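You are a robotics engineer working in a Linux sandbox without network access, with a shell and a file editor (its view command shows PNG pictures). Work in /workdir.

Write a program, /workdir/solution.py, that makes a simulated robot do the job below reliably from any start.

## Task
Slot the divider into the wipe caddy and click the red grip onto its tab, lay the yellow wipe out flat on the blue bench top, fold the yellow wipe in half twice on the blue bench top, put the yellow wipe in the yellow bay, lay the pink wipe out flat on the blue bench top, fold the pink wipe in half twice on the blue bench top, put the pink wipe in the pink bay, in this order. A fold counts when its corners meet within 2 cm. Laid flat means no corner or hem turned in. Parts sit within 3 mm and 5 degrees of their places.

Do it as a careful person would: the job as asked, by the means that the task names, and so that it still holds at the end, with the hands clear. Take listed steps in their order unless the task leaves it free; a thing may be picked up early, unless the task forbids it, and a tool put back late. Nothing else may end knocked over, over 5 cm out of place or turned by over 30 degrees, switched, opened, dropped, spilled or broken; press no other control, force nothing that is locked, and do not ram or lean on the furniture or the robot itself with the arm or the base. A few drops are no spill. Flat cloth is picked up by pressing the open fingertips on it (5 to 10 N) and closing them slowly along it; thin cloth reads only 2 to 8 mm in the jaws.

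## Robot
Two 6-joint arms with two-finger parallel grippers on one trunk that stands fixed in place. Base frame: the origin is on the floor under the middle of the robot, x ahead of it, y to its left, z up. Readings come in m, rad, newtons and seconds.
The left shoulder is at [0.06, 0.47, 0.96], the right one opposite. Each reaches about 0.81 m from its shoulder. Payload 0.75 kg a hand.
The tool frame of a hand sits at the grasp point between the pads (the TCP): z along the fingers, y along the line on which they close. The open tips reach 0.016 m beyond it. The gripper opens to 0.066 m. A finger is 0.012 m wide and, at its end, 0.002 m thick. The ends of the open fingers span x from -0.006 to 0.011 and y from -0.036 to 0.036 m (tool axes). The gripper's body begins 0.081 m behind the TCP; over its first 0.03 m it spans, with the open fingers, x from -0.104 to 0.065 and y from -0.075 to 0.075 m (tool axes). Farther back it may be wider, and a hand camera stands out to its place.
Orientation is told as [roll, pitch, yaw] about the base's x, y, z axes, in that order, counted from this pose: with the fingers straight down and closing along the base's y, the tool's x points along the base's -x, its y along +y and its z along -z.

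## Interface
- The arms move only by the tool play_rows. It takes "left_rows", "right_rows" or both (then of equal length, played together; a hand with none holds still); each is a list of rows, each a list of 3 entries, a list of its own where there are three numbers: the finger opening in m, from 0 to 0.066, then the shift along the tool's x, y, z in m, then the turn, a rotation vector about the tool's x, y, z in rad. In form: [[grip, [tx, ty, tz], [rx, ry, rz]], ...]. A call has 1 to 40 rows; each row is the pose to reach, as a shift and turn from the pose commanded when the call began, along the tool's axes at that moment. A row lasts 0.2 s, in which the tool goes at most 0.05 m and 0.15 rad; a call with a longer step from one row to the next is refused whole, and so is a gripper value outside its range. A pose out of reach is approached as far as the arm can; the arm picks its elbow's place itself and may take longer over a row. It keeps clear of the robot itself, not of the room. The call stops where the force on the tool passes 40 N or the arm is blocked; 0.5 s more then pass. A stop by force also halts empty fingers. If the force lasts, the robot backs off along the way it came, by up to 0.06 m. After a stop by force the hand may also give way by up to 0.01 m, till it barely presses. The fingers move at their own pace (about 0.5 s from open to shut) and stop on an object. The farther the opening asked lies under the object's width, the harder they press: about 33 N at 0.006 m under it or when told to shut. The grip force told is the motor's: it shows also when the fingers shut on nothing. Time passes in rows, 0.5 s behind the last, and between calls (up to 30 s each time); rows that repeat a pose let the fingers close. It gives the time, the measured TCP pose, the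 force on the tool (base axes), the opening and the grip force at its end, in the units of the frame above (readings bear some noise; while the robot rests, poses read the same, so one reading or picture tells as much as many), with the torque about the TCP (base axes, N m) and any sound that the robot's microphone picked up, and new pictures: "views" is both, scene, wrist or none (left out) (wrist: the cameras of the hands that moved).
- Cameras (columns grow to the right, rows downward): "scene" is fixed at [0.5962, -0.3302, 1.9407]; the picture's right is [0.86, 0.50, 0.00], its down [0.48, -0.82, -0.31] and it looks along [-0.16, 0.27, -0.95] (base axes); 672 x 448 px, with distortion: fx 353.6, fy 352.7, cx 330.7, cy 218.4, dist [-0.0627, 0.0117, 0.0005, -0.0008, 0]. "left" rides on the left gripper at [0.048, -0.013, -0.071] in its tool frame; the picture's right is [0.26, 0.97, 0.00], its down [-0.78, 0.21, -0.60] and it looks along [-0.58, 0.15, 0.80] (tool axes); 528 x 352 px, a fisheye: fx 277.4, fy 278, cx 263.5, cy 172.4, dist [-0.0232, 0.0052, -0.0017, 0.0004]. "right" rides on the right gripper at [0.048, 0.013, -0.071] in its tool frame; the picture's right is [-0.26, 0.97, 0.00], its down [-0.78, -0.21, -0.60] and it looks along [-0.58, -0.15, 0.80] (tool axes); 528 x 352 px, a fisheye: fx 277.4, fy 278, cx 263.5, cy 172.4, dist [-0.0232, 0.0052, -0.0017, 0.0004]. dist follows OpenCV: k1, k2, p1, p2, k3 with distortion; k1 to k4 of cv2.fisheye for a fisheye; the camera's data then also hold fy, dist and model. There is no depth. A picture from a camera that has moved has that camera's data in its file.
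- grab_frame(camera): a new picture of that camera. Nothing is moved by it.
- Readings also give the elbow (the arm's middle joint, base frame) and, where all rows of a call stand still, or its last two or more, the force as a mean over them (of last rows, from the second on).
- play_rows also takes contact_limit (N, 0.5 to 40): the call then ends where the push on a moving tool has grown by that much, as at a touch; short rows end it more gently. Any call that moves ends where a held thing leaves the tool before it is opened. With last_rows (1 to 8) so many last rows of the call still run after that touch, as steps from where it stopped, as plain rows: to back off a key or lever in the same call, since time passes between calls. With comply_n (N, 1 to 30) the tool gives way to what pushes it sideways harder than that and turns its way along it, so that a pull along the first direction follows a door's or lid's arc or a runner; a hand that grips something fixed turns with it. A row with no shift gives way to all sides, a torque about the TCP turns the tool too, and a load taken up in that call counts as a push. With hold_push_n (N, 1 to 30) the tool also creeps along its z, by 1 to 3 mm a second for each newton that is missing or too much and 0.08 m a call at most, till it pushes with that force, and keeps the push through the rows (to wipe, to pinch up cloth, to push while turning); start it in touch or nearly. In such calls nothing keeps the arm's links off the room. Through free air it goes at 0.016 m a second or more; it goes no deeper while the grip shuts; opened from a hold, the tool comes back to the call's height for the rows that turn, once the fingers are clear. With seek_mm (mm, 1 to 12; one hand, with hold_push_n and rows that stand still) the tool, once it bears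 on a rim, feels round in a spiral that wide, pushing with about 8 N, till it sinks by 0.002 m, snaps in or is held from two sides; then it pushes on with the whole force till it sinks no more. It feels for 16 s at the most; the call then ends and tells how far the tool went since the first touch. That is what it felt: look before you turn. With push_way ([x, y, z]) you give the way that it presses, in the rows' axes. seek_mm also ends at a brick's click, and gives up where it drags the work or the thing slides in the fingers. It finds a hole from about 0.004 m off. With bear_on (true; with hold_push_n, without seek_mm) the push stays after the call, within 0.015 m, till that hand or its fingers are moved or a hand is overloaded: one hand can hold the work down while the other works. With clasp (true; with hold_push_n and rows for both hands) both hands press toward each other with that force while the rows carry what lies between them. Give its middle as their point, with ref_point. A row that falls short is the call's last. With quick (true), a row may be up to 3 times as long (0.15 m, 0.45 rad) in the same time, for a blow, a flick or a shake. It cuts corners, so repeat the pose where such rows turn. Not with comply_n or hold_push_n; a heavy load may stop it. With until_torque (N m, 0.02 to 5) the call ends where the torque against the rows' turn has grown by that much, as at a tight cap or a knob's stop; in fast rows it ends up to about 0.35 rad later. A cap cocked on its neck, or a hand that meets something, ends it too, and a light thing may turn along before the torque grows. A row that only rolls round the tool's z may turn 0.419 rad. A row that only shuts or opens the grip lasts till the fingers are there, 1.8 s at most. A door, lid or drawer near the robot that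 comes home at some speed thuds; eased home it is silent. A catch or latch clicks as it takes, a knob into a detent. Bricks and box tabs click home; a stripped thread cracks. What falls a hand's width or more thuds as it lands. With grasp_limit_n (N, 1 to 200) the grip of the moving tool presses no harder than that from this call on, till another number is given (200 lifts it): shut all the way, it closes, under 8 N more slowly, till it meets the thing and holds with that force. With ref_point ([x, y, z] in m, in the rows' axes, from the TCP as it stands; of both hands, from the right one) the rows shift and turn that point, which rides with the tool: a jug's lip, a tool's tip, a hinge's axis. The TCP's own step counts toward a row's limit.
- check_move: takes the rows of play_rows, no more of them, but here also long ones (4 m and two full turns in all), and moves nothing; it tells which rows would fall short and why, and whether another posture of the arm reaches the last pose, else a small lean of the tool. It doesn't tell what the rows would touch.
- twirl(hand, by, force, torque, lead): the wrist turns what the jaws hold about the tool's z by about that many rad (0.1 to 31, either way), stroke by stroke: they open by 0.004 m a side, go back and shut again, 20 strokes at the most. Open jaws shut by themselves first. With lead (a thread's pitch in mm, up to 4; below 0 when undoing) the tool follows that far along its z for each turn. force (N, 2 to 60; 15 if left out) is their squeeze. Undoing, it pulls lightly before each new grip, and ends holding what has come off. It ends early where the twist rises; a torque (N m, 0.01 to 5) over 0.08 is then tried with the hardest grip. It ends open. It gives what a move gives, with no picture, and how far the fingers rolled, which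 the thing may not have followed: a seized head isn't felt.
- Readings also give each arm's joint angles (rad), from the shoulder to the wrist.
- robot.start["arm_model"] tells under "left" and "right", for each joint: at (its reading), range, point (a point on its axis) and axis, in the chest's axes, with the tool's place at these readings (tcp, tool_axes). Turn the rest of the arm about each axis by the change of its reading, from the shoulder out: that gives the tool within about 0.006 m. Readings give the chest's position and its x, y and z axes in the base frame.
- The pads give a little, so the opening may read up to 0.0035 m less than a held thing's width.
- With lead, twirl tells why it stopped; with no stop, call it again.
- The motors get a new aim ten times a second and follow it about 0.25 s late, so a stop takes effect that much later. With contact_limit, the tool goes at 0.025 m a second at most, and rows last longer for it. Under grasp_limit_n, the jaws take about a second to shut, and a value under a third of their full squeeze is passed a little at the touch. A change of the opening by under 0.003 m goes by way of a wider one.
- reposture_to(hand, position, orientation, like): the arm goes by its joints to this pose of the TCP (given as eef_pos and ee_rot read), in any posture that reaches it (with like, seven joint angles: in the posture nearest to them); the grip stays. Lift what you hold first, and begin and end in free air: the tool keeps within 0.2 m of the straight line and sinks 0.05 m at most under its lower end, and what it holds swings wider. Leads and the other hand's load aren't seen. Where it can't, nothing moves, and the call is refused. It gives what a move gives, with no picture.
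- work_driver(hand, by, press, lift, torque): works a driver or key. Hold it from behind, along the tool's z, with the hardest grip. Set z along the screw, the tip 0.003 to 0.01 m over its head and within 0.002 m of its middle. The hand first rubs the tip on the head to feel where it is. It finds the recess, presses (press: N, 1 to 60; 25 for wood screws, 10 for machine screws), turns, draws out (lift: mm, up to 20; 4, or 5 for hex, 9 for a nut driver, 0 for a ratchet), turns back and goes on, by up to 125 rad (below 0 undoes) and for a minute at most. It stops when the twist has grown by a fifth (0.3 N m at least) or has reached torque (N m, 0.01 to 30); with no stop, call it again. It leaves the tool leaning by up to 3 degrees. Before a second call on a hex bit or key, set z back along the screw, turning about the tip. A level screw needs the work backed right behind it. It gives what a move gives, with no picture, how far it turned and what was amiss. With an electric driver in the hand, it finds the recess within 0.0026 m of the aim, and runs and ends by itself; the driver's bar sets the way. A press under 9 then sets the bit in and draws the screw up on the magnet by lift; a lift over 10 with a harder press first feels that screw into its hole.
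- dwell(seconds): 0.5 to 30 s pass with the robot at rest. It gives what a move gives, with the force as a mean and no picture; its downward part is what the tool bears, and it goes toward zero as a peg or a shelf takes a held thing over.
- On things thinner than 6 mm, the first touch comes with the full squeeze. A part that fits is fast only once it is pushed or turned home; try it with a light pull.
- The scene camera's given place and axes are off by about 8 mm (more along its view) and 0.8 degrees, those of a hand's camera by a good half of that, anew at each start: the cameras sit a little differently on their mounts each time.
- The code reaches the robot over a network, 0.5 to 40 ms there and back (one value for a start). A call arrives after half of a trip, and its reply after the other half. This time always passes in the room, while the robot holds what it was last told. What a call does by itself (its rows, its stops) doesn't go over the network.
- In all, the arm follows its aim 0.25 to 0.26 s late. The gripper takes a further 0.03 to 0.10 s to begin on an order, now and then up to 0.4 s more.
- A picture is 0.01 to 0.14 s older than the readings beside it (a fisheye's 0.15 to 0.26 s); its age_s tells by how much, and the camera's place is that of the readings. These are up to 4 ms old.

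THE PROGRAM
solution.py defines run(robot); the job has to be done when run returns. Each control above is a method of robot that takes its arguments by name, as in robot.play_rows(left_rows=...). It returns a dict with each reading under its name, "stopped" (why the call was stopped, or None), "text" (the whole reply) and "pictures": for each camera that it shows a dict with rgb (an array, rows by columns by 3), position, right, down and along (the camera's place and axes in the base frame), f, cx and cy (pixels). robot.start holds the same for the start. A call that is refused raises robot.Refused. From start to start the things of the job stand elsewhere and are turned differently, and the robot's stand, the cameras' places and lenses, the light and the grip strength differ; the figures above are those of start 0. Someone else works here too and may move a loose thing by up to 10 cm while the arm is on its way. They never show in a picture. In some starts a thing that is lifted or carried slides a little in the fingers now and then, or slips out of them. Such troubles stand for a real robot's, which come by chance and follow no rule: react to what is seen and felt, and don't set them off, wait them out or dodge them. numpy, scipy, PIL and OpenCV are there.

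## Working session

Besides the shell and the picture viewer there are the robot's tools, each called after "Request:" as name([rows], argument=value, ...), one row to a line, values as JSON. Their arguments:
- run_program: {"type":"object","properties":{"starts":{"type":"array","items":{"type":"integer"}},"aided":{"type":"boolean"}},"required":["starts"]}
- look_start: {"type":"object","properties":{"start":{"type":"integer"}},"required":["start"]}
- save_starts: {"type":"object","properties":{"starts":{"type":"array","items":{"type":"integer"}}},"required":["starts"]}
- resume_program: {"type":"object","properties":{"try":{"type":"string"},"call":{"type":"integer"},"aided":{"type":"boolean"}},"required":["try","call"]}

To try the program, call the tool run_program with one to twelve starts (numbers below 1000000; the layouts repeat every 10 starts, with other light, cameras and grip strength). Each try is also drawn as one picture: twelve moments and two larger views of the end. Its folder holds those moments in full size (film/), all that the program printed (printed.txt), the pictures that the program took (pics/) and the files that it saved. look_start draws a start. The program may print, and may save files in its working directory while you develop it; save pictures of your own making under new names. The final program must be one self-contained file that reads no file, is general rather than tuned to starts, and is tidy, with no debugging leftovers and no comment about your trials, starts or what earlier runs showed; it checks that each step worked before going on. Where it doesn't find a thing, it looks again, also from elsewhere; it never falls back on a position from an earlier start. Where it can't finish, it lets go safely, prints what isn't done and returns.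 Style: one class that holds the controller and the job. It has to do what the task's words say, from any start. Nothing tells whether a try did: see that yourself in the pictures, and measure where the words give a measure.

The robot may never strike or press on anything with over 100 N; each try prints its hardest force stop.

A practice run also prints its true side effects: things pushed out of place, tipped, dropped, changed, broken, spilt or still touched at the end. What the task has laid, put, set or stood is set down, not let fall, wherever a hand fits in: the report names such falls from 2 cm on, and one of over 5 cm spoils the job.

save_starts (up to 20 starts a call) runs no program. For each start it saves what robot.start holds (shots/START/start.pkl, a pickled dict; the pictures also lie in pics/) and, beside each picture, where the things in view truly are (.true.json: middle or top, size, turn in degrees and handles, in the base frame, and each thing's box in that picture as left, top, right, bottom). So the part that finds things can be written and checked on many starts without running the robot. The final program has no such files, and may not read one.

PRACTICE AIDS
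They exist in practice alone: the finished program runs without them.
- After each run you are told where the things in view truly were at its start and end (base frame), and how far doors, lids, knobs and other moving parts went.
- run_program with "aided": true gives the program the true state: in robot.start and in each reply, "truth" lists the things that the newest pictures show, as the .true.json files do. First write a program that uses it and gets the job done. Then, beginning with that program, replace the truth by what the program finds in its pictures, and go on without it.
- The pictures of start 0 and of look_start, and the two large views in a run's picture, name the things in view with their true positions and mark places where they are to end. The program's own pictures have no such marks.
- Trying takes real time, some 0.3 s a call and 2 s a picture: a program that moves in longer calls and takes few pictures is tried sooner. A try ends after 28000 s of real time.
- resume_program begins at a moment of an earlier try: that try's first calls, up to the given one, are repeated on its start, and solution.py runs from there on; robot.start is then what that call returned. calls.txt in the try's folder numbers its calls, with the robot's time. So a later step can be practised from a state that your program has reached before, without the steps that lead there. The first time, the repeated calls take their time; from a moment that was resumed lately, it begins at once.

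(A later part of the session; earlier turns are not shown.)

```bash
cd /workdir && cat cmd.txt && cat b.sh && wc -l dev/*.py | tail -30 && cat dev/fold.py
```

```text
job.layings = job.smoothings = job.misses = 0
q = job.wipe_shape()
SECOND_FOLD.styles = ((0.044, 0.004, 0.0),) + DOUBLE_HEM[1:]
job.fold(q, SECOND_FOLD)
q = job.wipe_shape(); log(job.lies_quartered(q))
#!/bin/bash
cd /workdir; ./build.sh core.py parts.py trays.py cloth.py spread.py fold.py job.py "$@" harness.py dbg.py
   147 dev/parts.py
     7 dev/pl.py
    73 dev/pvis.py
    86 dev/shape.py
    23 dev/sheet.py
    32 dev/show.py
   284 dev/spread.py
   198 dev/spread_084.py
   156 dev/spread_old.py
    38 dev/t_cam.py
    12 dev/t_err.py
    28 dev/t_err2.py
    20 dev/t_err3.py
    27 dev/t_err4.py
    15 dev/t_far.py
    13 dev/t_far2.py
    39 dev/t_finger.py
    17 dev/t_k.py
    20 dev/t_lag.py
     9 dev/t_loop.py
    10 dev/t_pl.py
    19 dev/t_roll.py
    14 dev/t_span.py
    21 dev/t_tray.py
    18 dev/tools.py
    20 dev/tops.py
   111 dev/trays.py
    10 dev/trk.py
   310 dev/vis.py
  4540 total

    # ------------------------------------------------------------ folding and stowing a wipe

    def take_hem(self, quad, kind):
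        """Pinches the near edge of the wipe beside both corners. Gives how far inside it each hand holds it."""
        near, across = {"right": 0, "left": 3}, unit(quad.corners[3] - quad.corners[0])
        back = heading(across) + np.pi / 2

        def beside(hand, corner, style):
            return self.pinch_pose(hand, corner - SIDE[hand] * kind.asides[hand] * across, back, back - SIDE[hand] * np.pi / 2,
                                   style, kind.leans[hand])

        def plan(hands, style):
            return {hand: beside(hand, self.sight_corner(self.look(hand), quad.corners[near[hand]], way(back), SIDE[hand] * across),
                                 style) for hand in hands}, dict.fromkeys(hands, back)

        self.hover({hand: beside(hand, quad.corners[near[hand]], kind.styles[0]) for hand in HANDS})
        return self.nip(HANDS, plan, kind.styles, kind.least)[1]

    def lower_length(self, view, far, ahead):
        """The length of the layer that lies under a flap, from a point of its far edge to the fold; or None."""
        back = border_from(view, getattr(view, self.colour), at(far - 0.15 * ahead, BENCH_Z + 0.01), -ahead,
                           np.arange(-0.03, 0.03, 0.002), 0.03)
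        return back and 0.15 + back

    def fold(self, quad, kind):
        """Lays the near edge of the wipe on the far one, which the hands' cameras keep in sight, and sweeps it flat."""
        def spot(hand, short, z, aside=None):
            along = unit(goals["left"] - goals["right"])
            aside = kind.asides[hand] - 0.0015 if aside is None else aside
            return at(goals[hand], BENCH_Z + z) - SIDE[hand] * aside * along - short * np.cross(along, UP)

        def lay(marks):
            spin = rot_z(heading(goals["left"] - goals["right"]) - heading(across))
            self.lead({hand: [spot(hand, *mark) for mark in marks[hand]] for hand in HANDS},
                      {hand: spin @ axes[hand] for hand in HANDS}, speed=0.08, hold=2)

        def follow():
            views = {hand: self.look(hand) for hand in HANDS}
            for hand in HANDS:
                with suppress(RuntimeError):
                    goals[hand] = self.sight_corner(views[hand], goals[hand], ahead, SIDE[hand] * across)
            log('at', rel(self, 'right', truth(self)), rel(self, 'left', truth(self)), self.opening('right'), self.opening('left'))  # dev
            return views

        across = unit(quad.corners[3] - quad.corners[0])
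        ahead = np.cross(across, UP)
        bites = {hand: inset - kind.spare for hand, inset in self.take_hem(quad, kind).items()}
        axes = {hand: self.target(hand)[1] for hand in HANDS}
        flap, retreat = WIPE / 2 - kind.styles[0][0], min(min(self.tip(hand)[0] for hand in HANDS) - NEAREST, 0.035)
        tops = {hand: at(self.tip(hand), BENCH_Z + flap + 0.012) - retreat * ahead for hand in HANDS}
        self.lead({hand: [tops[hand]] for hand in HANDS}, axes, hold=2)
        goals = {hand: tops[hand] + (WIPE / 2 + 0.5 * flap) * ahead + SIDE[hand] * kind.asides[hand] * across for hand in HANDS}
        follow()
        lay(dict.fromkeys(HANDS, [(WIPE / 2 - 0.05 * flap, 0.96 * flap), (WIPE / 2 - 0.45 * flap, 0.72 * flap)]))
        follow()
        lay({hand: [(bites[hand] + 0.02, 0.046)] for hand in HANDS})
        # The longer the lower layer still is, the farther the flap has to be drawn.
        for hand, view in follow().items():
            length = self.lower_length(view, spot(hand, 0.0, 0.0, 0.05), ahead)
            log('lower', hand, length)  # dev
            bites[hand] -= 0.0 if length is None else np.clip(length - 0.141 - 0.0025 * kind.layers, -0.02, 0.01)
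        lay({hand: [(bites[hand], 0.022)] for hand in HANDS})
        follow()
        self.open_toward(dict.fromkeys(HANDS, heading(ahead)), 0.03)
        level = kind.layers * WIPE_THICKNESS
        routes = {hand: [self.leaning(hand, tip, axes[hand]) for tip in [self.tip(hand) + 0.038 * UP]
                         + [spot(hand, short, level + z, aside) for short, aside, z in SWEEP]] for hand in HANDS}
        self.glide({hand: route[:2] for hand, route in routes.items()}, speed=0.1)
        self.glide({hand: route[2:3] for hand, route in routes.items()}, grips=dict.fromkeys(HANDS, 0.0), speed=0.08, hold=1)
        self.glide({hand: route[3:] for hand, route in routes.items()}, speed=0.05, hold=1)
        self.glide({hand: [(route[-1][0] - 0.005 * UP, route[-1][1])] for hand, route in routes.items()},
                   pushes=dict.fromkeys(HANDS, SLIDE_PUSH), hold=2)
        self.rise(*HANDS)
        self.facing = heading(ahead) - np.pi / 4

    def fold_over(self, quad):
        self.fold(quad, FIRST_FOLD)

    def slide(self, routes, width):
        """Sets the fingertips down on the folded wipe and slides it over the bench, through lists of poses."""
        if not all(map(all, routes.values())):
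            raise RuntimeError("the wipe is out of reach")
        self.hover({hand: route[0] for hand, route in routes.items()}, grip=width)
        for part, push in ((slice(1), 2.0), (slice(1), SLIDE_PUSH), (slice(1, None), SLIDE_PUSH)):
            if self.glide({hand: route[part] for hand, route in routes.items()}, speed=0.07, pushes=dict.fromkeys(routes, push), hold=1):
                raise RuntimeError("the move was stopped")
        log('slid', {h: (1000 * (self.pose(h)[0] - routes[h][-1][0])).round(1) for h in routes})  # dev
        self.rise(*routes)

    def lies_halved(self, strip, slack=0.0):
        """Whether the outline is so near to half a wipe that its corners must meet."""
        return any(measures(strip, *size, 0.011 + slack, bend=0.009 + slack) for size in ((WIPE / 2, WIPE), (WIPE, WIPE / 2)))

    def turn_strip(self, strip):
        """Turns the wipe that is folded once so that it runs away from the robot, its hems toward the caddy.

        Gives whether that was needed."""
        centre, side = at(strip.corners.mean(0), BENCH_Z + 0.002), np.argmax(strip.sides)
        length = wrap(heading(strip.corners[side] - strip.corners[side - 3]) - np.pi / 4, np.pi) + np.pi / 4
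        goal = np.array([self.site[0] + 0.01 + WIPE / 2, np.clip(0, self.wall + 0.14, self.wall + 0.18), centre[2]])
        if abs(length) < 0.25 and np.linalg.norm(centre - goal) < 0.035:
            return False
        routes = {hand: [] for hand in HANDS}
        for t, hand in product(np.linspace(0, 1, 9), HANDS):
            angle = (1 - t) * length
            middle = between([centre, [goal[0], self.wall + 0.18, goal[2]], goal], np.interp(t, [0, 0.4, 0.6, 1], [0, 1, 1, 2]))
            routes[hand].append(self.stance(hand, middle + SIDE[hand] * 0.1 * way(angle), angle - SIDE[hand] * np.pi / 2, least=0.2))
        self.slide(routes, 0.0)
        return True

    def fold_again(self, strip):
        if not self.turn_strip(strip):
            self.fold(strip, SECOND_FOLD)

    def lies_quartered(self, pack, slack=0.0):
        """Whether the pack's outline is so small that its layers must lie on one another."""
        return measures(pack, WIPE / 2, WIPE / 2, np.array([0.0085, 0.012, 0.012, 0.012]) + slack, bend=0.009 + slack)

    def turn_pack(self, pack):
        """Slides and turns the pack, with open fingers on it, so that its open corner points at the right hand.

        Gives whether that was needed."""
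        centre, out = at(pack.corners.mean(0), BENCH_Z + 0.006), corner_toward(pack, self.facing)[1]
        goal, spin = [self.site[0] + 0.10, self.wall + 0.135, centre[2]], wrap(-1.9 - out)
        if abs(spin) < 0.4 and np.linalg.norm(centre - goal) < 0.03:
            return False
        options, shares = [], np.linspace(0, 1, 9)
        for hand, lead in product(HANDS, (0.0, 0.3, -0.3)):
            yaws = self.bearing(hand, goal) + (shares - 0.5) * spin + lead
            route = [self.stance(hand, spot, yaw, True) for spot, yaw in zip(between([centre, goal], shares), yaws)]
            if all(pose is not None and self.clearance({hand: pose}) > 0.01 for pose in route):
                options.append((max(axes[2, 2] for _, axes in route), hand, route))
        if not options:
            raise RuntimeError("the wipe is out of reach")
        _, hand, route = min(options, key=lambda option: option[0])
        self.slide({hand: route}, OPEN)
        self.facing = out + spin
        return True

    def bay_route(self):
        """The heading of the bay's diagonal that the right hand follows best, toward the divider, and the way along it."""
        middle, options = placed(self.caddy, [BAY_X[self.colour], 0, BENCH_Z]), []
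        for side in (-1, 1):
            out = self.caddy[2] + heading([-np.sign(BAY_X[self.colour]), side])
            route = [middle + (0.085 - short) * way(out) + z * UP for short, z in INTO_BAY]
            with suppress(RuntimeError):
                leans = [self.leaning("right", tip, attitude(out + np.pi))[1][2, 2] for tip in route]
                options.append((max(leans) + 0.25 * side, out, route))
        if not options:
            raise RuntimeError("the bay is out of reach")
        return min(options, key=lambda option: option[0])[1:]

    def stow(self, pack):
        """Lifts the pack by its open corner, which keeps the layers together, and lays it across its bay."""
        if self.turn_pack(pack):
            return
        corner, out = corner_toward(pack, self.facing)
        final, route = self.bay_route()
        self.hover({"right": self.squeeze_pose(corner, out, 0.016)}, 0.035)
        self.squeeze(corner, out, 0.016, OPEN)
        tip, axes = self.tip("right"), {"right": attitude(final + np.pi)}
        self.lead({"right": [at(tip - back * way(out), BENCH_Z + z) for back, z in ((0, 0.045), (0.08, 0.16), (0.12, 0.27))]},
                  {"right": attitude(out + np.pi)})
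        self.lead({"right": route[:1]}, axes, speed=0.12, hold=4)
        log('hang', rel(self, 'right', truth(self, 'right')))  # dev
        self.lead({"right": route[1:]}, axes, speed=0.08, hold=1)
        log('down', rel(self, 'right', truth(self, 'right')))  # dev
        self.set_grip({"right": 0.022}, rows=3, hold=2)
        self.rise("right", by=0.008 * way(final))
        self.facing = final
        self.pat_pack()

    def pat_pack(self):
        """Presses down the open corner of the pack in its bay, coming down on it from inside."""
        pack = self.wipe_shape()
        if measures(pack, WIPE / 2, WIPE / 2):
            route = [self.touch_pose("right", *corner_toward(pack, self.facing), inset, z) for inset, z in PAT]
            if all(route):
                self.hover({"right": route[0]}, 0.01, 0.0, False)
                self.glide({"right": route[:-1]}, speed=0.06)
                self.glide({"right": route[-1:]}, speed=0.05, pushes={"right": SLIDE_PUSH}, hold=1)
                self.rise("right")

    def lies_in_bay(self, pack):
        bay = np.r_[placed(self.caddy, [BAY_X[self.colour], 0, 0])[:2], self.caddy[2]]
        return measures(pack, WIPE / 2, WIPE / 2, 0.016) and outside(bay, BAY_SIZE, pack.corners).max() < 0.003
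```

```bash
cd /workdir && cat dev/job.py dev/const.py
```

```text
    # ------------------------------------------------------------ the job

    def put_away(self, colour):
        """Lays a wipe out, folds it twice and stows it, looking at it after each step.

        A step is repeated while the wipe keeps the shape that it had. Where it comes out wrong, it is laid out anew."""
        steps = [(self.lay_out, self.lies_flat), (self.fold_over, self.lies_halved),
                 (self.fold_again, self.lies_quartered), (self.stow, self.lies_in_bay)]
        self.colour, self.obstacles = colour, []
        done = repeats = self.layings = self.misses = self.smoothings = 0
        quad = self.wipe_shape()
        for _ in range(ROUNDS):
            step, has_worked = steps[done]
            log('STEP', self.colour, step.__name__)  # dev
            if SPY.t > getattr(self, 'cap', 1e9): raise RuntimeError('cap')  # dev
            try:
                step(quad)
            except (RuntimeError, self.robot.Refused) as trouble:
                log('TROUBLE', trouble)  # dev
                self.put_down()
            quad = self.wipe_shape()
            log('CHECK', has_worked.__name__, bool(has_worked(quad)))  # dev
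            if getattr(self, 'force', 0) and done and not has_worked(quad) and (has_worked(quad, 0.015) if done < 3 else quad is not None and quad.corners[:, 1].mean() < self.wall):  # dev
                log('FORCED'); has_worked = lambda q: True  # dev
            if has_worked(quad):
                done, repeats = done + 1, 0
            elif done and repeats < TRIES and steps[done - 1][1](quad, 0.005):
                repeats += 1
            elif done:
                done = repeats = self.layings = self.misses = self.smoothings = 0
            if done == len(steps):
                return
            if self.reply["time"] > PATIENCE:
                break
        raise RuntimeError("the %s wipe does not lie folded in its bay" % colour)

    def prepare(self):
        for hand in HANDS:
            self.anchor(hand)
        if not any(self.calibrate() for _ in range(TRIES)):
            raise RuntimeError("the caddy does not stand still")

    def back_off(self):
        """Sets down what the hands hold and takes them away."""
        with suppress(RuntimeError, self.robot.Refused):
            if self.site is not None:
                self.put_down()
            elif self.holds("right"):
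                self.return_part(GRIP if self.grips_part(GRIP) else DIVIDER)
            self.park()

    def work(self):
        """Does the steps in their order. Where one fails, it lets go, tidies up and prints what is not done."""
        steps = {"calibrating the arms": self.prepare, "slotting in the divider": self.slot_divider,
                 "clicking on the red grip": self.click_grip, "making room on the bench": self.make_room,
                 "folding and stowing the yellow wipe": lambda: self.put_away("yellow"),
                 "folding and stowing the pink wipe": lambda: self.put_away("pink")}
        for plan in (steps, {"putting the trays back": self.put_trays_back}):
            for k, step in enumerate(plan.values()):
                try:
                    step()
                    checkpoint(self, 'done ' + list(plan)[k])  # dev
                except (RuntimeError, self.robot.Refused) as trouble:
                    print("Not done: %s (%s)." % (", ".join(list(plan)[k:]), trouble))
                    log('NOT DONE', list(plan)[k], trouble)  # dev
                    self.back_off()
                    break
        self.park()
"""Fits a divider and its grip into a wipe caddy, then spreads, folds and stows two wipes.

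The arms first calibrate themselves on the bench and the caddy. From then on all poses are
true poses in the base frame, in metres and radians.
"""
from contextlib import suppress
from itertools import product
from types import SimpleNamespace

import cv2
import numpy as np
from scipy import ndimage
from scipy.optimize import least_squares
from scipy.spatial import KDTree
from scipy.spatial.transform import Rotation

HANDS = ("left", "right")
SIDE = {"left": 1, "right": -1}
OTHER = {"left": "right", "right": "left"}
TRIES = 4
ROUNDS = 40
PATIENCE = 4500
UP = np.array([0.0, 0.0, 1.0])
DOWN = np.diag([-1.0, 1.0, -1.0])

# The arms. Joints: base, shoulder, elbow, forearm roll, wrist, tool roll.
REACH_MARGIN = 0.02
SAG = np.array([0.0, 0.015, 0.010, 0.0, 0.001, 0.0])
STICTION = np.array([0.003, 0.009, 0.008, 0.0015, 0.002, 0.004])
STIFFNESS = np.array([250.0, 250.0, 250.0, 80.0, 80.0, 50.0])
OPEN = 0.066
TIP = 0.016
FINGER_MIDDLE = 0.0027
PAD_MIDDLE = np.array([0.0015, 0.0, -0.007])
# Straight edges of a finger (tool axes, y from its pad): one end, the other end, the way out.
FINGER_EDGES = np.array([[[-0.0021, 0.0, TIP], [-0.0146, 0.0034, -0.019], [-1, -1, 0]],
                         [[0.0075, 0.0, TIP], [-0.0021, 0.0, TIP], [0, -1, 1]],
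                         [[0.0075, 0.0022, TIP], [0.0116, 0.0108, -0.004], [1, 1, 0]]])
# Balls that cover a gripper (tool axes): x, y, z and radius.
HAND_BALLS = np.array([[0.002, -0.01, 0.0, 0.011], [0.002, 0.01, 0.0, 0.011], [0, -0.015, -0.024, 0.018],
                       [0, 0.015, -0.024, 0.018], [0, -0.03, -0.055, 0.025], [0, 0.03, -0.055, 0.025],
                       [0, -0.05, -0.09, 0.032], [0, 0.05, -0.09, 0.032], [-0.08, 0, -0.105, 0.034],
                       [0.042, 0, -0.085, 0.034], [0, 0, -0.145, 0.045], [0, 0, -0.2, 0.045]])
PLATFORM_X, PLATFORM_Z = 0.16, 0.83
NEAREST = 0.28

# The things. The caddy's own x runs from the yellow bay to the pink one.
BENCH_Z = 0.74
BENCH_SIZE = (0.59, 1.29)
CADDY_SIZE = (0.40, 0.20)
CADDY_FLOOR = BENCH_Z + 0.004
CADDY_RIM = BENCH_Z + 0.04
LABEL_SIZE = (0.05, 0.13)
LABEL_X = {"yellow": -0.07, "pink": 0.13}
BAY_SIZE = (0.196, 0.196)
BAY_X = {"yellow": -0.10, "pink": 0.10}
REST_SIZE = (0.12, 0.044)
REST_SEAT = BENCH_Z + 0.006
GRIP_SIZE = (0.05, 0.018, 0.022)
DIVIDER_HEIGHT, TAB_HEIGHT = 0.048, 0.018
# The boxes of the two parts: middle and size, from the middle of the part's lower side.
DIVIDER = np.array([[[0, 0, DIVIDER_HEIGHT / 2], [0.192, 0.004, DIVIDER_HEIGHT]],
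                    [[0, 0, DIVIDER_HEIGHT + TAB_HEIGHT / 2], [0.036, 0.004, TAB_HEIGHT]]])
GRIP = np.array([[[0, 0, GRIP_SIZE[2] / 2], GRIP_SIZE]])
GRIP_SEAT = CADDY_FLOOR + 0.052
GRIP_TOP = GRIP_SEAT + GRIP_SIZE[2]
TRAY_SIZE = (0.24, 0.19)
TRAY_RIM = BENCH_Z + 0.025
OVERHANG = 0.008
WIPE = 0.29
WIPE_THICKNESS = 0.0022
PINCH_PUSH = 7.0
# Pinches across a border, in the order in which they are tried:
# how far the fingertips stand inside and outside it, and the step between them.
HEM = ((0.025, 0.008, 0.002), (0.03, 0.007, 0.0005), (0.03, 0.007, 0.004))
DOUBLE_HEM = ((0.044, -0.002, 0.0), (0.052, -0.005, 0.0), (0.055, -0.008, 0.0))
# The folds: the pinches, the least opening with all layers in them, how far beside its corner each hand
# takes hold and how it leans, by how much less than planned it bites, and the layers that result.
FIRST_FOLD = SimpleNamespace(styles=HEM, least={"left": 0.001, "right": 0.001}, asides={"left": 0.03, "right": 0.03},
                             leans={"left": 0.1, "right": 0.1}, spare=0.009, layers=2)
SECOND_FOLD = SimpleNamespace(styles=DOUBLE_HEM, least={"left": 0.001, "right": 0.0028}, asides={"left": 0.028, "right": 0.02},
                              leans={"left": 0.48, "right": 0.32}, spare=0.0, layers=4)
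SQUEEZE_PUSH, SLIDE_PUSH, STROKE_PUSH, PIN_PUSH, PAT_PUSH = 5.0, 4.0, 1.5, 8.0, 6.0
# The fingertips' ways. Down onto a corner: how far inside it, and how high.
PAT = ((0.03, 0.052), (0.022, 0.035), (0.013, 0.011))
# Over a hem that has been laid down: how far short of the edge and beside the corner, and how high over the layers.
SWEEP = ((0.085, 0.025, 0.05), (0.085, 0.025, 0.011), (0.04, 0.018, 0.005), (0.014, 0.013, 0.003))
# Across a bay, corner to corner: how far short of their end, and how high.
INTO_BAY = ((0.215, 0.28), (0.215, 0.21), (0.10, 0.10), (0.03, 0.04), (0.0, 0.016))

# The level map onto which pictures are drawn: its corner, its cells and their size.
MAP_CORNER = np.array([0.05, -0.80])
MAP_SHAPE = (450, 850)
CELL = 0.002
```

```bash
cd /workdir && cat dev/cloth.py
```

```text
    # ------------------------------------------------------------ holding a wipe

    def wipe_mask(self, view, z=BENCH_Z + WIPE_THICKNESS):
        """Where the wipe covers the level map, or None."""
        label = placed(self.caddy, rectangle([LABEL_X[self.colour], 0, 0], *np.add(LABEL_SIZE, 0.03)))
        mask = to_map(view, getattr(view, self.colour), z) & map_polygon(outline_of(self.bench, np.add(BENCH_SIZE, 0.1)))
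        found = [blob for blob in blobs(shrunk(grown(mask, 1), 1), 800) if np.sum(blob & ~map_polygon(label)) > 400]
        return ndimage.binary_fill_holes(found[0]) if found else None

    def wipe_shape(self):
        """The four-sided figure that the wipe makes on the bench, seen with both arms away; or None."""
        self.park()
        mask = self.wipe_mask(self.look("scene"))
        quad = None if mask is None else quad_of(mask)
        report(self, quad)  # dev
        return quad

    def holds(self, *hands):
        return all(self.grip[hand] == 0 and self.opening(hand) > 0.001 for hand in hands)

    def is_barred(self, points):
        """Whether the fingers have met something near these points before."""
        return sum((np.linalg.norm((points - spot)[..., :2], axis=-1) < 0.03 for spot in self.obstacles), 0 * points[..., 0]) > 0

    def sight_corner(self, view, corner, ahead, aside):
        """Where a view shows the corner that is expected at a point.

        The wipe ends there toward the two directions ahead and aside."""
        corner = at(corner, BENCH_Z + WIPE_THICKNESS)
        cloth, side = getattr(view, self.colour), np.cross(ahead, aside)[2]
        beyond = border_from(view, cloth, corner, ahead, side * np.arange(-0.045, -0.014, 0.003))
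        if beyond is None:
            raise RuntimeError("the wipe's corner is not where it was")
        beside = border_from(view, cloth, corner + beyond * ahead, aside, -side * np.arange(-0.026, -0.007, 0.002))
        seen = corner + beyond * ahead + (beside or 0.0) * aside
        log('corner', round(1000 * beyond), beside and round(1000 * beside), 'truth', nearest(self, seen))  # dev
        return seen

    def pinch_pose(self, hand, point, out, yaw, style, lean=0.0):
        """The pose with one fingertip on the wipe, inset from a point of its border, and one on the bench; or None."""
        inset, gap, step = style
        middle = at(point, BENCH_Z + step / 2 - 0.0006) + (gap - inset) / 2 * way(out)
        pose = self.stance(hand, middle, yaw, True, lean, turn(step / (inset + gap) * way(out + np.pi / 2)))
        return pose and (pose[0] - pose[1] @ PAD_MIDDLE * [1, 1, 0], pose[1])

    def hover(self, poses, height=0.045, grip=OPEN, steady=True):
        """Brings the hands over their poses; if steady, they are ready to look."""
        if any(pose is None for pose in poses.values()):
            raise RuntimeError("the wipe is out of reach")
        self.swing({hand: (position + height * UP, axes) for hand, (position, axes) in poses.items()},
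                   grips=dict.fromkeys(poses, grip), floor=GRIP_TOP + 0.04)
        for hand in poses if steady else ():
            self.anchor(hand)

    def pinch(self, poses, width, outs=None, push=PINCH_PUSH):
        """Presses the open fingertips on the wipe, closes them slowly and lifts a little.

        With outs, only the finger that stands toward that heading moves."""
        if any(pose is None for pose in poses.values()):
            raise RuntimeError("the wipe is out of reach")
        self.glide({hand: [(position + 0.03 * UP, axes), (position, axes)] for hand, (position, axes) in poses.items()},
                   grips=dict.fromkeys(poses, width), pushes=dict.fromkeys(poses, 2.0), speed=0.06, hold=1)
        high = {hand: self.pose(hand)[0][2] - poses[hand][0][2] for hand in poses}
        log('down', {h: ((1000 * (self.pose(h)[0] - poses[h][0])).round(1).tolist(), np.arccos(-poses[h][1][2, 2]).round(2)) for h in poses})  # dev
        if max(high.values()) > 0.016:
            self.obstacles.append(poses[max(high, key=high.get)][0])
            raise RuntimeError("the fingers have met something")
        pushes = {hand: push - high[hand] / np.sum(self.levers(hand, self.goal[hand]) ** 2 / STIFFNESS) for hand in poses}
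        self.play({hand: [self.goal[hand]] for hand in poses}, pushes=pushes, hold=1)
        steps = np.linspace(0, 1, round(width / 0.006) + 1)[1:]
        slides = {hand: width / 2 * way(outs[hand]) if outs else 0.0 for hand in poses}
        while len(steps):
            stopped = self.play({hand: [self.joints(hand, position - t * slides[hand], axes) for t in steps]
                                 for hand, (position, axes) in poses.items()},
                                grips=dict.fromkeys(poses, width * (1 - steps)), pushes=pushes, hold=1)
            steps = steps[1:][width * (1 - steps[1:]) < max(map(self.opening, poses))] if stopped else []
        self.glide({hand: [(position - 1.2 * slides[hand] + 0.015 * UP, axes)] for hand, (position, axes) in poses.items()},
                   speed=0.06, hold=1)
        log('pinched', [self.opening(h) for h in poses])  # dev

    def nip(self, hands, plan, styles=HEM, least=None):
        """Pinches a border with each hand; one that holds less than its least looks again and tries the next style.

        plan gives the poses of some hands for a style, and the headings of the fingers that move.
        This gives the headings, and how far inside the border each hand has taken hold."""
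        outs, insets, empty = {}, {}, hands
        for style in styles:
            poses, headings = plan(empty, style)
            self.pinch(poses, style[0] + style[1], headings)
            outs.update(headings)
            insets.update(dict.fromkeys(empty, style[0]))
            empty = [hand for hand in empty if not self.holds(hand) or least and self.opening(hand) < least[hand]]
            if not empty:
                return outs, insets
            self.set_grip(dict.fromkeys(empty, 0.03), rows=2)
            self.glide({hand: [(poses[hand][0] + 0.04 * UP, poses[hand][1])] for hand in empty},
                       grips=dict.fromkeys(empty, OPEN), speed=0.06, hold=3)
        raise RuntimeError("the wipe is not in the fingers")

    def squeeze_pose(self, corner, out, depth):
        """The right hand's pose with a fingertip on the bench on either side of a corner that points toward out; or None."""
        pose = self.stance("right", at(corner, BENCH_Z) - depth * way(out), out + np.pi, True)
        return pose and (pose[0] - FINGER_MIDDLE * pose[1][:, 0], pose[1])

    def squeeze(self, corner, out, depth, width):
        """Takes all layers of a corner from their sides, with the right hand that hovers over it."""
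        seen = self.sight_corner(self.look("right"), corner, way(out - np.pi / 4), way(out + np.pi / 4))
        self.pinch({"right": self.squeeze_pose(seen, out, depth)}, width, push=SQUEEZE_PUSH)
        log('held', rel(self, 'right', truth(self, 'right')))  # dev
        self.check_hold("right")

    def touch_pose(self, hand, corner, out, inset, z=0.001):
        """The pose with the lowest edge of the shut fingers inside a corner, so high over the bench; or None."""
        point = at(corner, BENCH_Z + z) - inset * way(out)
        pose = self.stance(hand, point, self.bearing(hand, point) * np.interp(point[0], [0.35, 0.45], [0.2, 1.0]))
        return pose and (pose[0] - np.interp(-pose[1][2, 0], [0, 0.15], [FINGER_MIDDLE, 0.0075]) * pose[1][:, 0], pose[1])

    def check_hold(self, *hands):
        if not self.holds(*hands):
            raise RuntimeError("the wipe is not in the fingers")

    def leaning(self, hand, tip, axes):
        """The pose with the fingertips at a point, leaning from these axes no more than the arm's reach needs."""
        for lean in np.arange(0, 1.0, 0.02):
            leant = turn(lean * way(self.bearing(hand, tip) - np.pi / 2)) @ axes
            if self.reaches(hand, tip - TIP * leant[:, 2], leant, 0.01):
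                return tip - TIP * leant[:, 2], leant
        raise RuntimeError("the %s hand cannot reach" % hand)

    def lead(self, routes, axes, speed=0.1, **options):
        """Takes the wipe through equally long lists of points for the fingertips, each tool with its axes."""
        if self.glide({hand: [self.leaning(hand, tip, axes[hand]) for tip in route] for hand, route in routes.items()},
                      speed=speed, **options):
            raise RuntimeError("the move was stopped")
        self.check_hold(*routes)

    def open_toward(self, outs, width):
        """Opens the fingers so that only the one moves which stands toward each hand's heading."""
        steps = np.linspace(0, 1, 4)[1:]
        self.play({hand: [self.joints(hand, *self.leaning(hand, self.tip(hand) + t * width / 2 * way(out), self.target(hand)[1]))
                          for t in steps] for hand, out in outs.items()}, grips=dict.fromkeys(outs, 0.003 + width * steps), hold=1)

    def let_go(self, outs):
        """Opens the fingers away from what they hold and lifts them so that it tips over toward these headings."""
        self.open_toward(outs, 0.02)
        self.glide({hand: [self.leaning(hand, self.tip(hand) + ahead * way(out) + up * UP, self.target(hand)[1])
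                           for ahead, up in ((0.004, 0.008), (0.018, 0.012), (0.018, 0.09))] for hand, out in outs.items()}, speed=0.06)

    def rise(self, *hands, by=0.0):
        self.glide({hand: [self.leaning(hand, self.tip(hand) + by + 0.07 * UP, self.target(hand)[1])] for hand in hands}, speed=0.1)

    def put_down(self):
        """Lowers the wipe onto the free part of the bench, if a hand still has it, and takes both hands away."""
        for hand in sorted(HANDS, key=self.holds):
            self.release(hand)

    def release(self, hand):
        tip = self.tip(hand)
        if self.holds(hand) and not self.holds(OTHER[hand]) and tip[2] > BENCH_Z + 0.045:
            far, near = (self.site + [x, 0.05 * SIDE[hand], 0] for x in (0.23, 0.03))
            with suppress(RuntimeError):
                self.carry({hand: [np.r_[at(point, z), self.bearing(hand, far)] for point, z in (
                    (tip, max(tip[2], BENCH_Z + 0.3)), (far, BENCH_Z + 0.34), (near, BENCH_Z + 0.03))]})
        self.set_grip({hand: max(0.03, self.grip[hand])}, rows=2)
        self.move(hand, *self.leaning(hand, at(self.tip(hand), max(self.tip(hand)[2] + 0.03, GRIP_TOP + 0.04)), self.target(hand)[1]))
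        self.park([hand])
```

```bash
cd /workdir && cat dev/spread.py
```

```text
    # ------------------------------------------------------------ spreading a wipe

    def grab(self, inset, away=None):
        """Pinches the wipe where it reaches farthest from a point, or from its middle. Gives the hand that has it."""
        mask = self.wipe_mask(self.survey(), BENCH_Z + 0.008)
        if mask is None:
            raise RuntimeError("the %s wipe was not found" % self.colour)
        points = map_points(np.argwhere(mask), BENCH_Z + 0.002)
        room = cv2.distanceTransform(np.uint8(mask), cv2.DIST_L2, 5)[mask] * CELL
        away = points.mean(0) if away is None else at(away, points[0, 2])
        points = points[np.argsort(-np.linalg.norm(points - away, axis=1) - 4 * np.minimum(room, inset))]
        rims = [outline(outline_of(pose, size), 0.005)[0] for pose, size, _ in self.boxes()[1:]]
        rims = KDTree(np.vstack(rims + [placed(self.caddy, np.outer(np.linspace(-0.1, 0.1, 41), [0, 1, 0]))])[:, :2])
        for hand in HANDS:
            spots = points[((points[:, 1] > self.wall) | (hand == "right")) & ~self.is_barred(points)]
            while len(spots):
                for skew in (0.0, 0.4, -0.4, 0.8, -0.8):
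                    bearing = self.bearing(hand, spots[0])
                    yaw = bearing + wrap(heading(spots[0] - away) + skew - bearing, np.pi)
                    fingers = spots[0] + np.outer([-0.028, 0, 0.028], way(yaw + np.pi / 2))
                    pose = rims.query(fingers[:, :2])[0].min() > 0.019 and self.stance(hand, spots[0], yaw, True)
                    if pose:
                        log('grab', hand, (1000 * spots[0]).round(), skew, np.arccos(-pose[1][2, 2]).round(2), nearest(self, spots[0]))  # dev
                        self.hover({hand: pose}, 0.08)
                        self.look(hand)  # dev
                        self.pinch({hand: pose}, 0.05)
                        self.check_hold(hand)
                        return hand
                spots = spots[np.linalg.norm(spots - spots[0], axis=1) > 0.006]
        raise RuntimeError("the %s wipe is out of reach" % self.colour)

    def catch_poses(self, corners, style=HEM[0], least=0.008):
        """For each hand the best pose to pinch its corner, with the heading of the finger that moves; or None.

        A corner is given by its point and the heading in which it points."""
        poses, outs = {hand: self.target(hand) for hand in HANDS}, {}
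        for hand, (corner, out) in corners.items():
            options = []
            for skew, side in product(np.linspace(-0.9, 0.9, 13), (-1, 1)):
                yaw = out + skew + side * np.pi / 2
                border = corner + 0.014 * (np.sqrt(0.5) / np.cos(np.pi / 4 - abs(skew)) * way(out + skew) - way(out))
                pose = self.pinch_pose(hand, border, out + skew, yaw, style)
                if pose is not None:
                    room = min(self.clearance({**poses, hand: (pose[0] + lift * UP, pose[1])}) for lift in (0, 0.05))
                    cost = abs(wrap(yaw - self.bearing(hand, corner))) + 6 * abs(skew) + 80 * max(0.04 - room, 0)
                    options += [(cost, pose, out + skew)] * int(room > least)
            if not options or self.is_barred(corner):
                return None
            _, poses[hand], outs[hand] = min(options, key=lambda option: option[0])
        return {hand: poses[hand] for hand in corners}, outs

    def sight_tip(self, hand, corner, out):
        """Where a hand's camera sees the tip that is expected at a point and points toward out."""
        view = self.look(hand)
        cloth = to_map(view, getattr(view, self.colour), BENCH_Z + WIPE_THICKNESS)
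        points = map_points(np.argwhere(sum(blobs(cloth, 100), np.zeros(MAP_SHAPE))))
        points = points[np.linalg.norm(points - at(corner, BENCH_Z), axis=1) < 0.03]
        ahead = (points - corner) @ way(out)
        if len(points) < 15 or ahead.max() > 0.026:
            raise RuntimeError("the wipe's corner is not where it was")
        seen = points[ahead > ahead.max() - 0.003].mean(0) + 0.002 * way(out)
        log('catch', hand, 'scene->wrist', (1000 * (seen - corner)[:2]).round(0), 'out %.2f' % out, 'truth', nearest(self, seen))  # dev
        return seen, out

    def catch(self, corners):
        """Pinches a corner with each of the hands. Gives the headings of the fingers that moved."""
        def plan(hands, style):
            found = self.catch_poses({hand: self.sight_tip(hand, *corners[hand]) for hand in hands}, style, -0.002)
            if found is None:
                raise RuntimeError("the wipe's corner is out of reach")
            return found

        self.hover(self.catch_poses(corners)[0])
        return self.nip(list(corners), plan)[0]

    def catch_tip(self, hand, held):
        """Pinches the tip of the wipe's outline that lies farthest from the held points."""
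        def distance(tip):
            return min(np.linalg.norm((tip.point - point)[:2]) for point in held)

        mask = self.wipe_mask(self.look("scene"))
        tips = [] if mask is None else [tip for tip in tips_of(mask) if distance(tip) > 0.1]
        for tip in sorted(tips, key=lambda tip: 0.03 * abs(tip.angle - np.pi / 2) - distance(tip)):
            if self.catch_poses({hand: (tip.point, tip.out)}):
                return self.catch({hand: (tip.point, tip.out)})
        raise RuntimeError("no corner of the wipe shows")

    def hang_length(self):
        """Lifts the wipe with the left hand. Gives how far it hangs down, as the right hand's camera sees it."""
        top = at(self.site + [0.05, 0.14, 0], BENCH_Z + 0.47)
        self.carry({"left": [np.r_[at(self.tip("left"), BENCH_Z + 0.15), self.yaw("left")],
                             np.r_[at((self.tip("left") + top) / 2, top[2] - 0.07), self.yaw("left")],
                             np.r_[top, self.bearing("left", top)]]}, speed=0.2)
        self.check_hold("left")
        axes = attitude(self.bearing("right", top), 1.1)
        self.swing({"right": (top - 0.26 * UP + axes @ [0.05, 0, -0.24], axes)}, grips={"right": OPEN}, hold=2)
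        view = self.look("right")
        self.park(["right"])
        found = blobs(getattr(view, self.colour), 1500)
        if not found:
            raise RuntimeError("the wipe does not hang from the hand")
        seen = rays(view, np.argwhere(found[0])[:, ::-1])
        ahead = unit((top - view.place) * [1, 1, 0])
        lowest = view.place[2] + np.percentile(seen[:, 2] / (seen @ ahead), 0.05) * ((top - view.place) @ ahead)
        log('length %.3f' % (top[2] - lowest), rel(self, 'left', truth(self)))  # dev
        return np.clip(top[2] - lowest, 0.15, 1.42 * WIPE)

    def trail_by_one(self, length, drop):
        """Draws what hangs from the left hand out across the bench, so that its lowest corner trails."""
        route = [np.r_[self.site + [0.09, along - 0.11, length + rise], -np.pi / 2]
                 for along, rise in ((-0.02, 0.04), (0, 0.015), (0.12, -0.03), (0.09 + drop, -drop))]
        self.carry({"left": route[:1]}, lean=0.6, hold=3)
        self.carry({"left": route[1:]}, lean=0.6, speed=0.12)
        self.check_hold("left")

    def pair_marks(self, middle, span):
        """The fingertips and yaws of the two hands when they stand side by side."""
        return {hand: np.r_[middle + [0, SIDE[hand] * span / 2, 0], self.yaw(hand)] for hand in HANDS}

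    def stretch(self, span, outs=None):
        """Lifts the wipe with both hands, turns it across the bench and pulls from a span until it is taut. Gives the span.

        With outs, the headings in which two corners of one edge point, the hands turn so that neither is twisted."""
        tips = {hand: self.tip(hand) for hand in HANDS}
        line, centre = tips["left"] - tips["right"], (tips["left"] + tips["right"]) / 2
        top, spin = self.site + [0.13, 0, 0.32], wrap(np.pi / 2 - heading(line))
        routes = {}
        for hand, side in SIDE.items():
            bearing = self.bearing(hand, top)
            first = wrap(self.yaw(hand) - bearing)
            if outs:
                out = outs[hand] + spin
                last = np.clip(first + spin + wrap(side * np.pi * (0.75 if np.cos(out) < 0 else -0.25) - out), -2.2, 2.2)
            else:
                last = -bearing
            routes[hand] = [np.r_[at(centre + t * (top - centre), centre[2] + np.sqrt(t) * (top - centre)[2])
                                  + side * span / 2 * way(heading(line) + t * spin), bearing + first + t * (last - first)]
                            for t in np.linspace(0, 1, 7)[1:]]
        self.carry(routes, lean=0.2)
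        while True:
            span += 0.012
            self.carry({hand: [mark] for hand, mark in self.pair_marks(top, span).items()}, lean=0.2)
            self.check_hold(*HANDS)
            left, right = (position + TIP * axes[:, 2] for position, axes in map(self.pose, HANDS))
            reached = np.linalg.norm(left - right)
            if reached < span - 0.011 or span > 1.45 * WIPE:
                log('span %.3f reached %.4f' % (span, reached), [self.opening(h) for h in HANDS], 'yaws', [round(self.yaw(h), 2) for h in HANDS], (1000 * (truth(self, 'scene') - top)).round().astype(int).tolist())  # dev
                return reached

    def trail_by_both(self, span, longest, shortest, rest):
        """Lays out what hangs between the hands by drawing it toward the robot; they end at the height rest."""
        start = shortest + 0.05 + 2 * (longest - shortest)
        while any(self.stance(hand, mark[:3], mark[3]) is None
                  for hand, mark in self.pair_marks(self.site + [0.035 + start, 0, longest + 0.03], span).items()):
            start -= 0.01
            if start < 0.2:
                raise RuntimeError("the hands cannot reach")
        run = [(start + 0.01, longest + 0.03), (start, longest), (min(shortest - 0.01, start - 0.04), shortest - 0.025),
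               (0.04, max(rest, 0.045)), (0.008, max(rest, 0.03)), (0.0, rest)]
        marks = [self.pair_marks(self.site + [0.018 + out, 0, height], span) for out, height in run]
        self.carry({hand: [marks[0][hand]] for hand in HANDS}, hold=4)
        log('lay from %.2f' % start, (1000 * (truth(self, 'scene') - (self.tip('left') + self.tip('right')) / 2)).round().astype(int).tolist())  # dev
        self.carry({hand: [mark[hand] for mark in marks[1:]] for hand in HANDS}, speed=0.11, hold=1)
        self.check_hold(*HANDS)

    def find_edge(self, inset):
        """From any heap, gets the two ends of one of the wipe's edges into the hands. Gives their span.

        The lowest point of a hanging wipe is a corner. Held by two opposite corners, it lies down as a triangle."""
        away = None
        for attempt in range(TRIES):
            if self.grab(inset, away) == "right":
                self.release("right")
                continue
            length = self.hang_length()
            if length > 0.3 - 0.03 * attempt:
                break
            self.trail_by_one(length, length - 0.04)
            away = self.tip("left")
            self.release("left")
        else:
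            raise RuntimeError("the wipe does not hang out")
        for attempt in range(2):
            self.trail_by_one(length, min(length - 0.07, 0.22) - 0.04 * attempt)
            self.catch_tip("right", [self.tip("left")])
            span = self.stretch(max(length - 0.08, 0.19))
            if span > 1.2 * WIPE or attempt:
                break
            self.release("right")
        for _ in range(2):
            self.trail_by_both(span - 0.012, 0.26, 0.19, 0.06)
            held = [self.tip(hand) for hand in HANDS]
            self.set_grip({"left": 0.035}, rows=2)
            self.shift("left", 0.06 * UP)
            self.park(["left"])
            span = self.stretch(0.21, {"right": -np.pi / 2, **self.catch_tip("left", held)})
            if span < 0.3:
                break
        return span

    def sound_edges(self, quad):
        """The hems in a wipe's outline, each as a corner for either hand. That which hung free when it was laid comes first."""
        edges = sorted(edges_of(quad.mask), key=lambda edge: edge.flaw - 0.02 * np.cos(edge.facing)) if quad else []
        log('edges', [(round(wrap(e.facing), 1), round(e.flaw, 3)) for e in edges])  # dev
        hems = [[(tip.point, tip.out) for tip in edge.ends[::1 if np.cos(edge.facing) > 0.3 else -1]]
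                for edge in edges if min(tip.point[0] for tip in edge.ends) > NEAREST - 0.02]
        if self.lies_square(quad):
            hems.insert(0, [(quad.corners[k] - (quad.gaps[k] - 0.003) * way(quad.outs[k]), quad.outs[k]) for k in (1, 2)])
        return [dict(zip(("right", "left"), hem)) for hem in hems]

    def bring_near(self, quad, edge):
        """Slides a spread wipe until the hands can reach an edge of it. Gives whether there was such a place."""
        middle, spare = quad.corners.mean(0), quad.corners[:, 0].min() - outline_of(self.bench, BENCH_SIZE)[:, 0].min()
        shifts = [np.array([x, y, 0]) for x, y in product(-np.arange(0, spare + 0.025, 0.015), np.arange(-0.045, 0.05, 0.015))]
        for shift in sorted(shifts, key=np.linalg.norm)[1:] if np.linalg.norm(middle - self.site - [WIPE / 2, 0, 0]) < 0.08 else ():
            if self.catch_poses({hand: (point + shift, out) for hand, (point, out) in edge.items()}):
                shift = shift + 0.012 * unit(shift)
                log('bring near', shift)  # dev
                self.slide({hand: [self.stance(hand, at(middle + step + [-0.03, 0.1 * SIDE[hand], 0], BENCH_Z + 0.001), 0.0)
                                   for step in (0, shift)] for hand in HANDS}, 0.0)
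                return True
        return False

    def take_edge(self, quad):
        """Takes the two corners of the soundest hem that the hands can reach. Gives their span, or None if there is none."""
        edges = self.sound_edges(quad)
        if edges and not self.catch_poses(edges[0]) and self.bring_near(quad, edges[0]):
            edges = self.sound_edges(self.wipe_shape())
        for corners in filter(self.catch_poses, edges):
            span = np.linalg.norm(corners["left"][0] - corners["right"][0])
            return self.stretch(min(span - 0.04, 0.23), self.catch(corners))
        return None

    def smooth_hem(self, quad, corners):
        """Strokes the two corners of a hem outward along it, each while the other hand pins it, and presses them down."""
        along = unit(quad.corners[corners["left"]] - quad.corners[corners["right"]])
        strokes = {hand: [self.touch_pose(hand, quad.corners[k] - short * SIDE[hand] * along, quad.outs[k], 0.012)
                          for short in (0.045, 0.0)] for hand, k in corners.items()}
        if not all(map(all, strokes.values())) or self.clearance({hand: stroke[1] for hand, stroke in strokes.items()}) < -0.003:
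            return
        self.hover({hand: stroke[0] for hand, stroke in strokes.items()}, 0.03, 0.0)
        self.glide({hand: stroke[:1] for hand, stroke in strokes.items()}, speed=0.07, pushes=dict.fromkeys(HANDS, STROKE_PUSH))
        for hand, other in OTHER.items():
            log('stroke', hand, {h: (1000 * (self.pose(h)[0] - self.target(h)[0])).round(1).tolist() for h in HANDS})  # dev
            self.glide({hand: strokes[hand], other: [self.target(other)] * 2}, speed=0.04,
                       pushes={hand: STROKE_PUSH, other: PIN_PUSH}, hold=1)
        self.play({hand: [self.goal[hand]] for hand in HANDS}, pushes=dict.fromkeys(HANDS, PAT_PUSH), hold=1)
        log('stroked', {h: ((1000 * (self.pose(h)[0] - strokes[h][1][0])).round(1).tolist(), (self.look(h), nearest(self, self.tip(h)))[1]) for h in HANDS})  # dev
        self.rise(*HANDS)

    def lies_square(self, quad):
        """Whether the wipe is spread out, but for its very corners."""
        return measures(quad, WIPE, WIPE, 0.018, 0.03, 0.01) and quad.gaps.max() < 0.025

    def lies_at_site(self, quad):
        """Whether the near hem is within both hands' reach, with some bench before it."""
        near, edge = quad.corners[[0, 3], 0], outline_of(self.bench, BENCH_SIZE)[:, 0].min()
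        return np.abs(near - self.site[0] - 0.01).max() < 0.035 and near.min() > edge + 0.008 \
            and abs(quad.corners[:, 1].mean() - self.site[1]) < 0.035

    def lies_flat(self, quad, slack=0.0):
        """Whether the wipe is a full square, with no corner or hem turned in, where both hands can fold it."""
        slack += 0.002 * min(self.layings, 4)
        return self.smoothings > 0 and measures(quad, WIPE, WIPE, 0.013, 0.017 + slack, 0.008) and self.lies_at_site(quad) \
            and quad.gaps.max() < 0.01 + slack

    def lay_out(self, quad):
        """Smooths a wipe that is spread out. Any other is hung from the two ends of one edge and laid out anew."""
        square = self.lies_square(quad)
        if square and self.lies_at_site(quad) and self.smoothings < 1:
            self.smoothings += 1
            log('SMOOTH')  # dev
            self.smooth_hem(quad, {"right": 0, "left": 3})
            if quad.gaps[1:3].max() > 0.008:
                self.smooth_hem(quad, {"right": 1, "left": 2})
            return
        self.layings, self.misses, self.smoothings = self.layings + 1, 0 if square else self.misses + 1, 0
        span = self.take_edge(quad) if self.misses < 3 else None
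        log('RELAY' if span else 'SCRATCH')  # dev
        if span is None:
            self.misses, span = 0, self.find_edge(0.015 + 0.005 * ((self.layings - 1) % 3))
        self.trail_by_both(span - 0.005, 0.29, 0.275, 0.005)
        self.let_go({hand: SIDE[hand] * 0.75 * np.pi for hand in HANDS})
```

Request:
resume_program(try="066_start1", call=133, aided=true)

```text
start 1: the program ran to its end; ended at 285 s after 30 calls; force stops 0; side effects: wp pink tub was pushed out of place; picture: runs/110_start1/film.png
truly, at the start (base frame, m): divider middle [0.543, -0.45, 0.779], turned 6.0 degrees; red grip middle [0.417, -0.503, 0.751], turned -1.0 degrees; yellow wipe middle [0.339, 0.402, 0.763], its own corners [[0.313, 0.513, 0.745], [0.333, 0.418, 0.745], [0.443, 0.306, 0.77], [0.256, 0.418, 0.745]], 28% lying open; blue bench top top [0.51, 0.05, 0.74], turned -90.0 degrees; yellow bay top [0.355, -0.25, 0.744], turned -90.0 degrees; pink wipe middle [0.567, 0.41, 0.758], its own corners [[0.59, 0.487, 0.741], [0.525, 0.414, 0.741], [0.534, 0.272, 0.744], [0.682, 0.458, 0.741]], 32% lying open; pink bay top [0.555, -0.25, 0.744], turned -90.0 degrees; wipe caddy middle [0.455, -0.25, 0.76], turned -90.0 degrees; white wash tray middle [0.343, 0.409, 0.752], turned -81.0 degrees; black wash tray middle [0.498, 0.059, 0.752], turned -142.0 degrees
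truly, at the end (base frame, m): divider middle [0.543, -0.45, 0.779], turned 6.0 degrees; red grip middle [0.417, -0.503, 0.751], turned -1.0 degrees; yellow wipe middle [0.445, 0.01, 0.745], its own corners [[0.509, -0.06, 0.744], [0.525, -0.053, 0.742], [0.51, -0.057, 0.75], [0.513, -0.058, 0.742]], 26% lying open; blue bench top top [0.51, 0.05, 0.74], turned -90.0 degrees; yellow bay top [0.355, -0.25, 0.744], turned -90.0 degrees; pink wipe middle [0.567, 0.41, 0.758], its own corners [[0.59, 0.487, 0.741], [0.525, 0.414, 0.741], [0.534, 0.272, 0.744], [0.682, 0.458, 0.741]], 32% lying open; pink bay top [0.555, -0.25, 0.744], turned -90.0 degrees; white wash tray middle [0.343, 0.409, 0.752], turned -81.0 degrees; divider rest middle [0.543, -0.45, 0.752], turned 6.0 degrees
```

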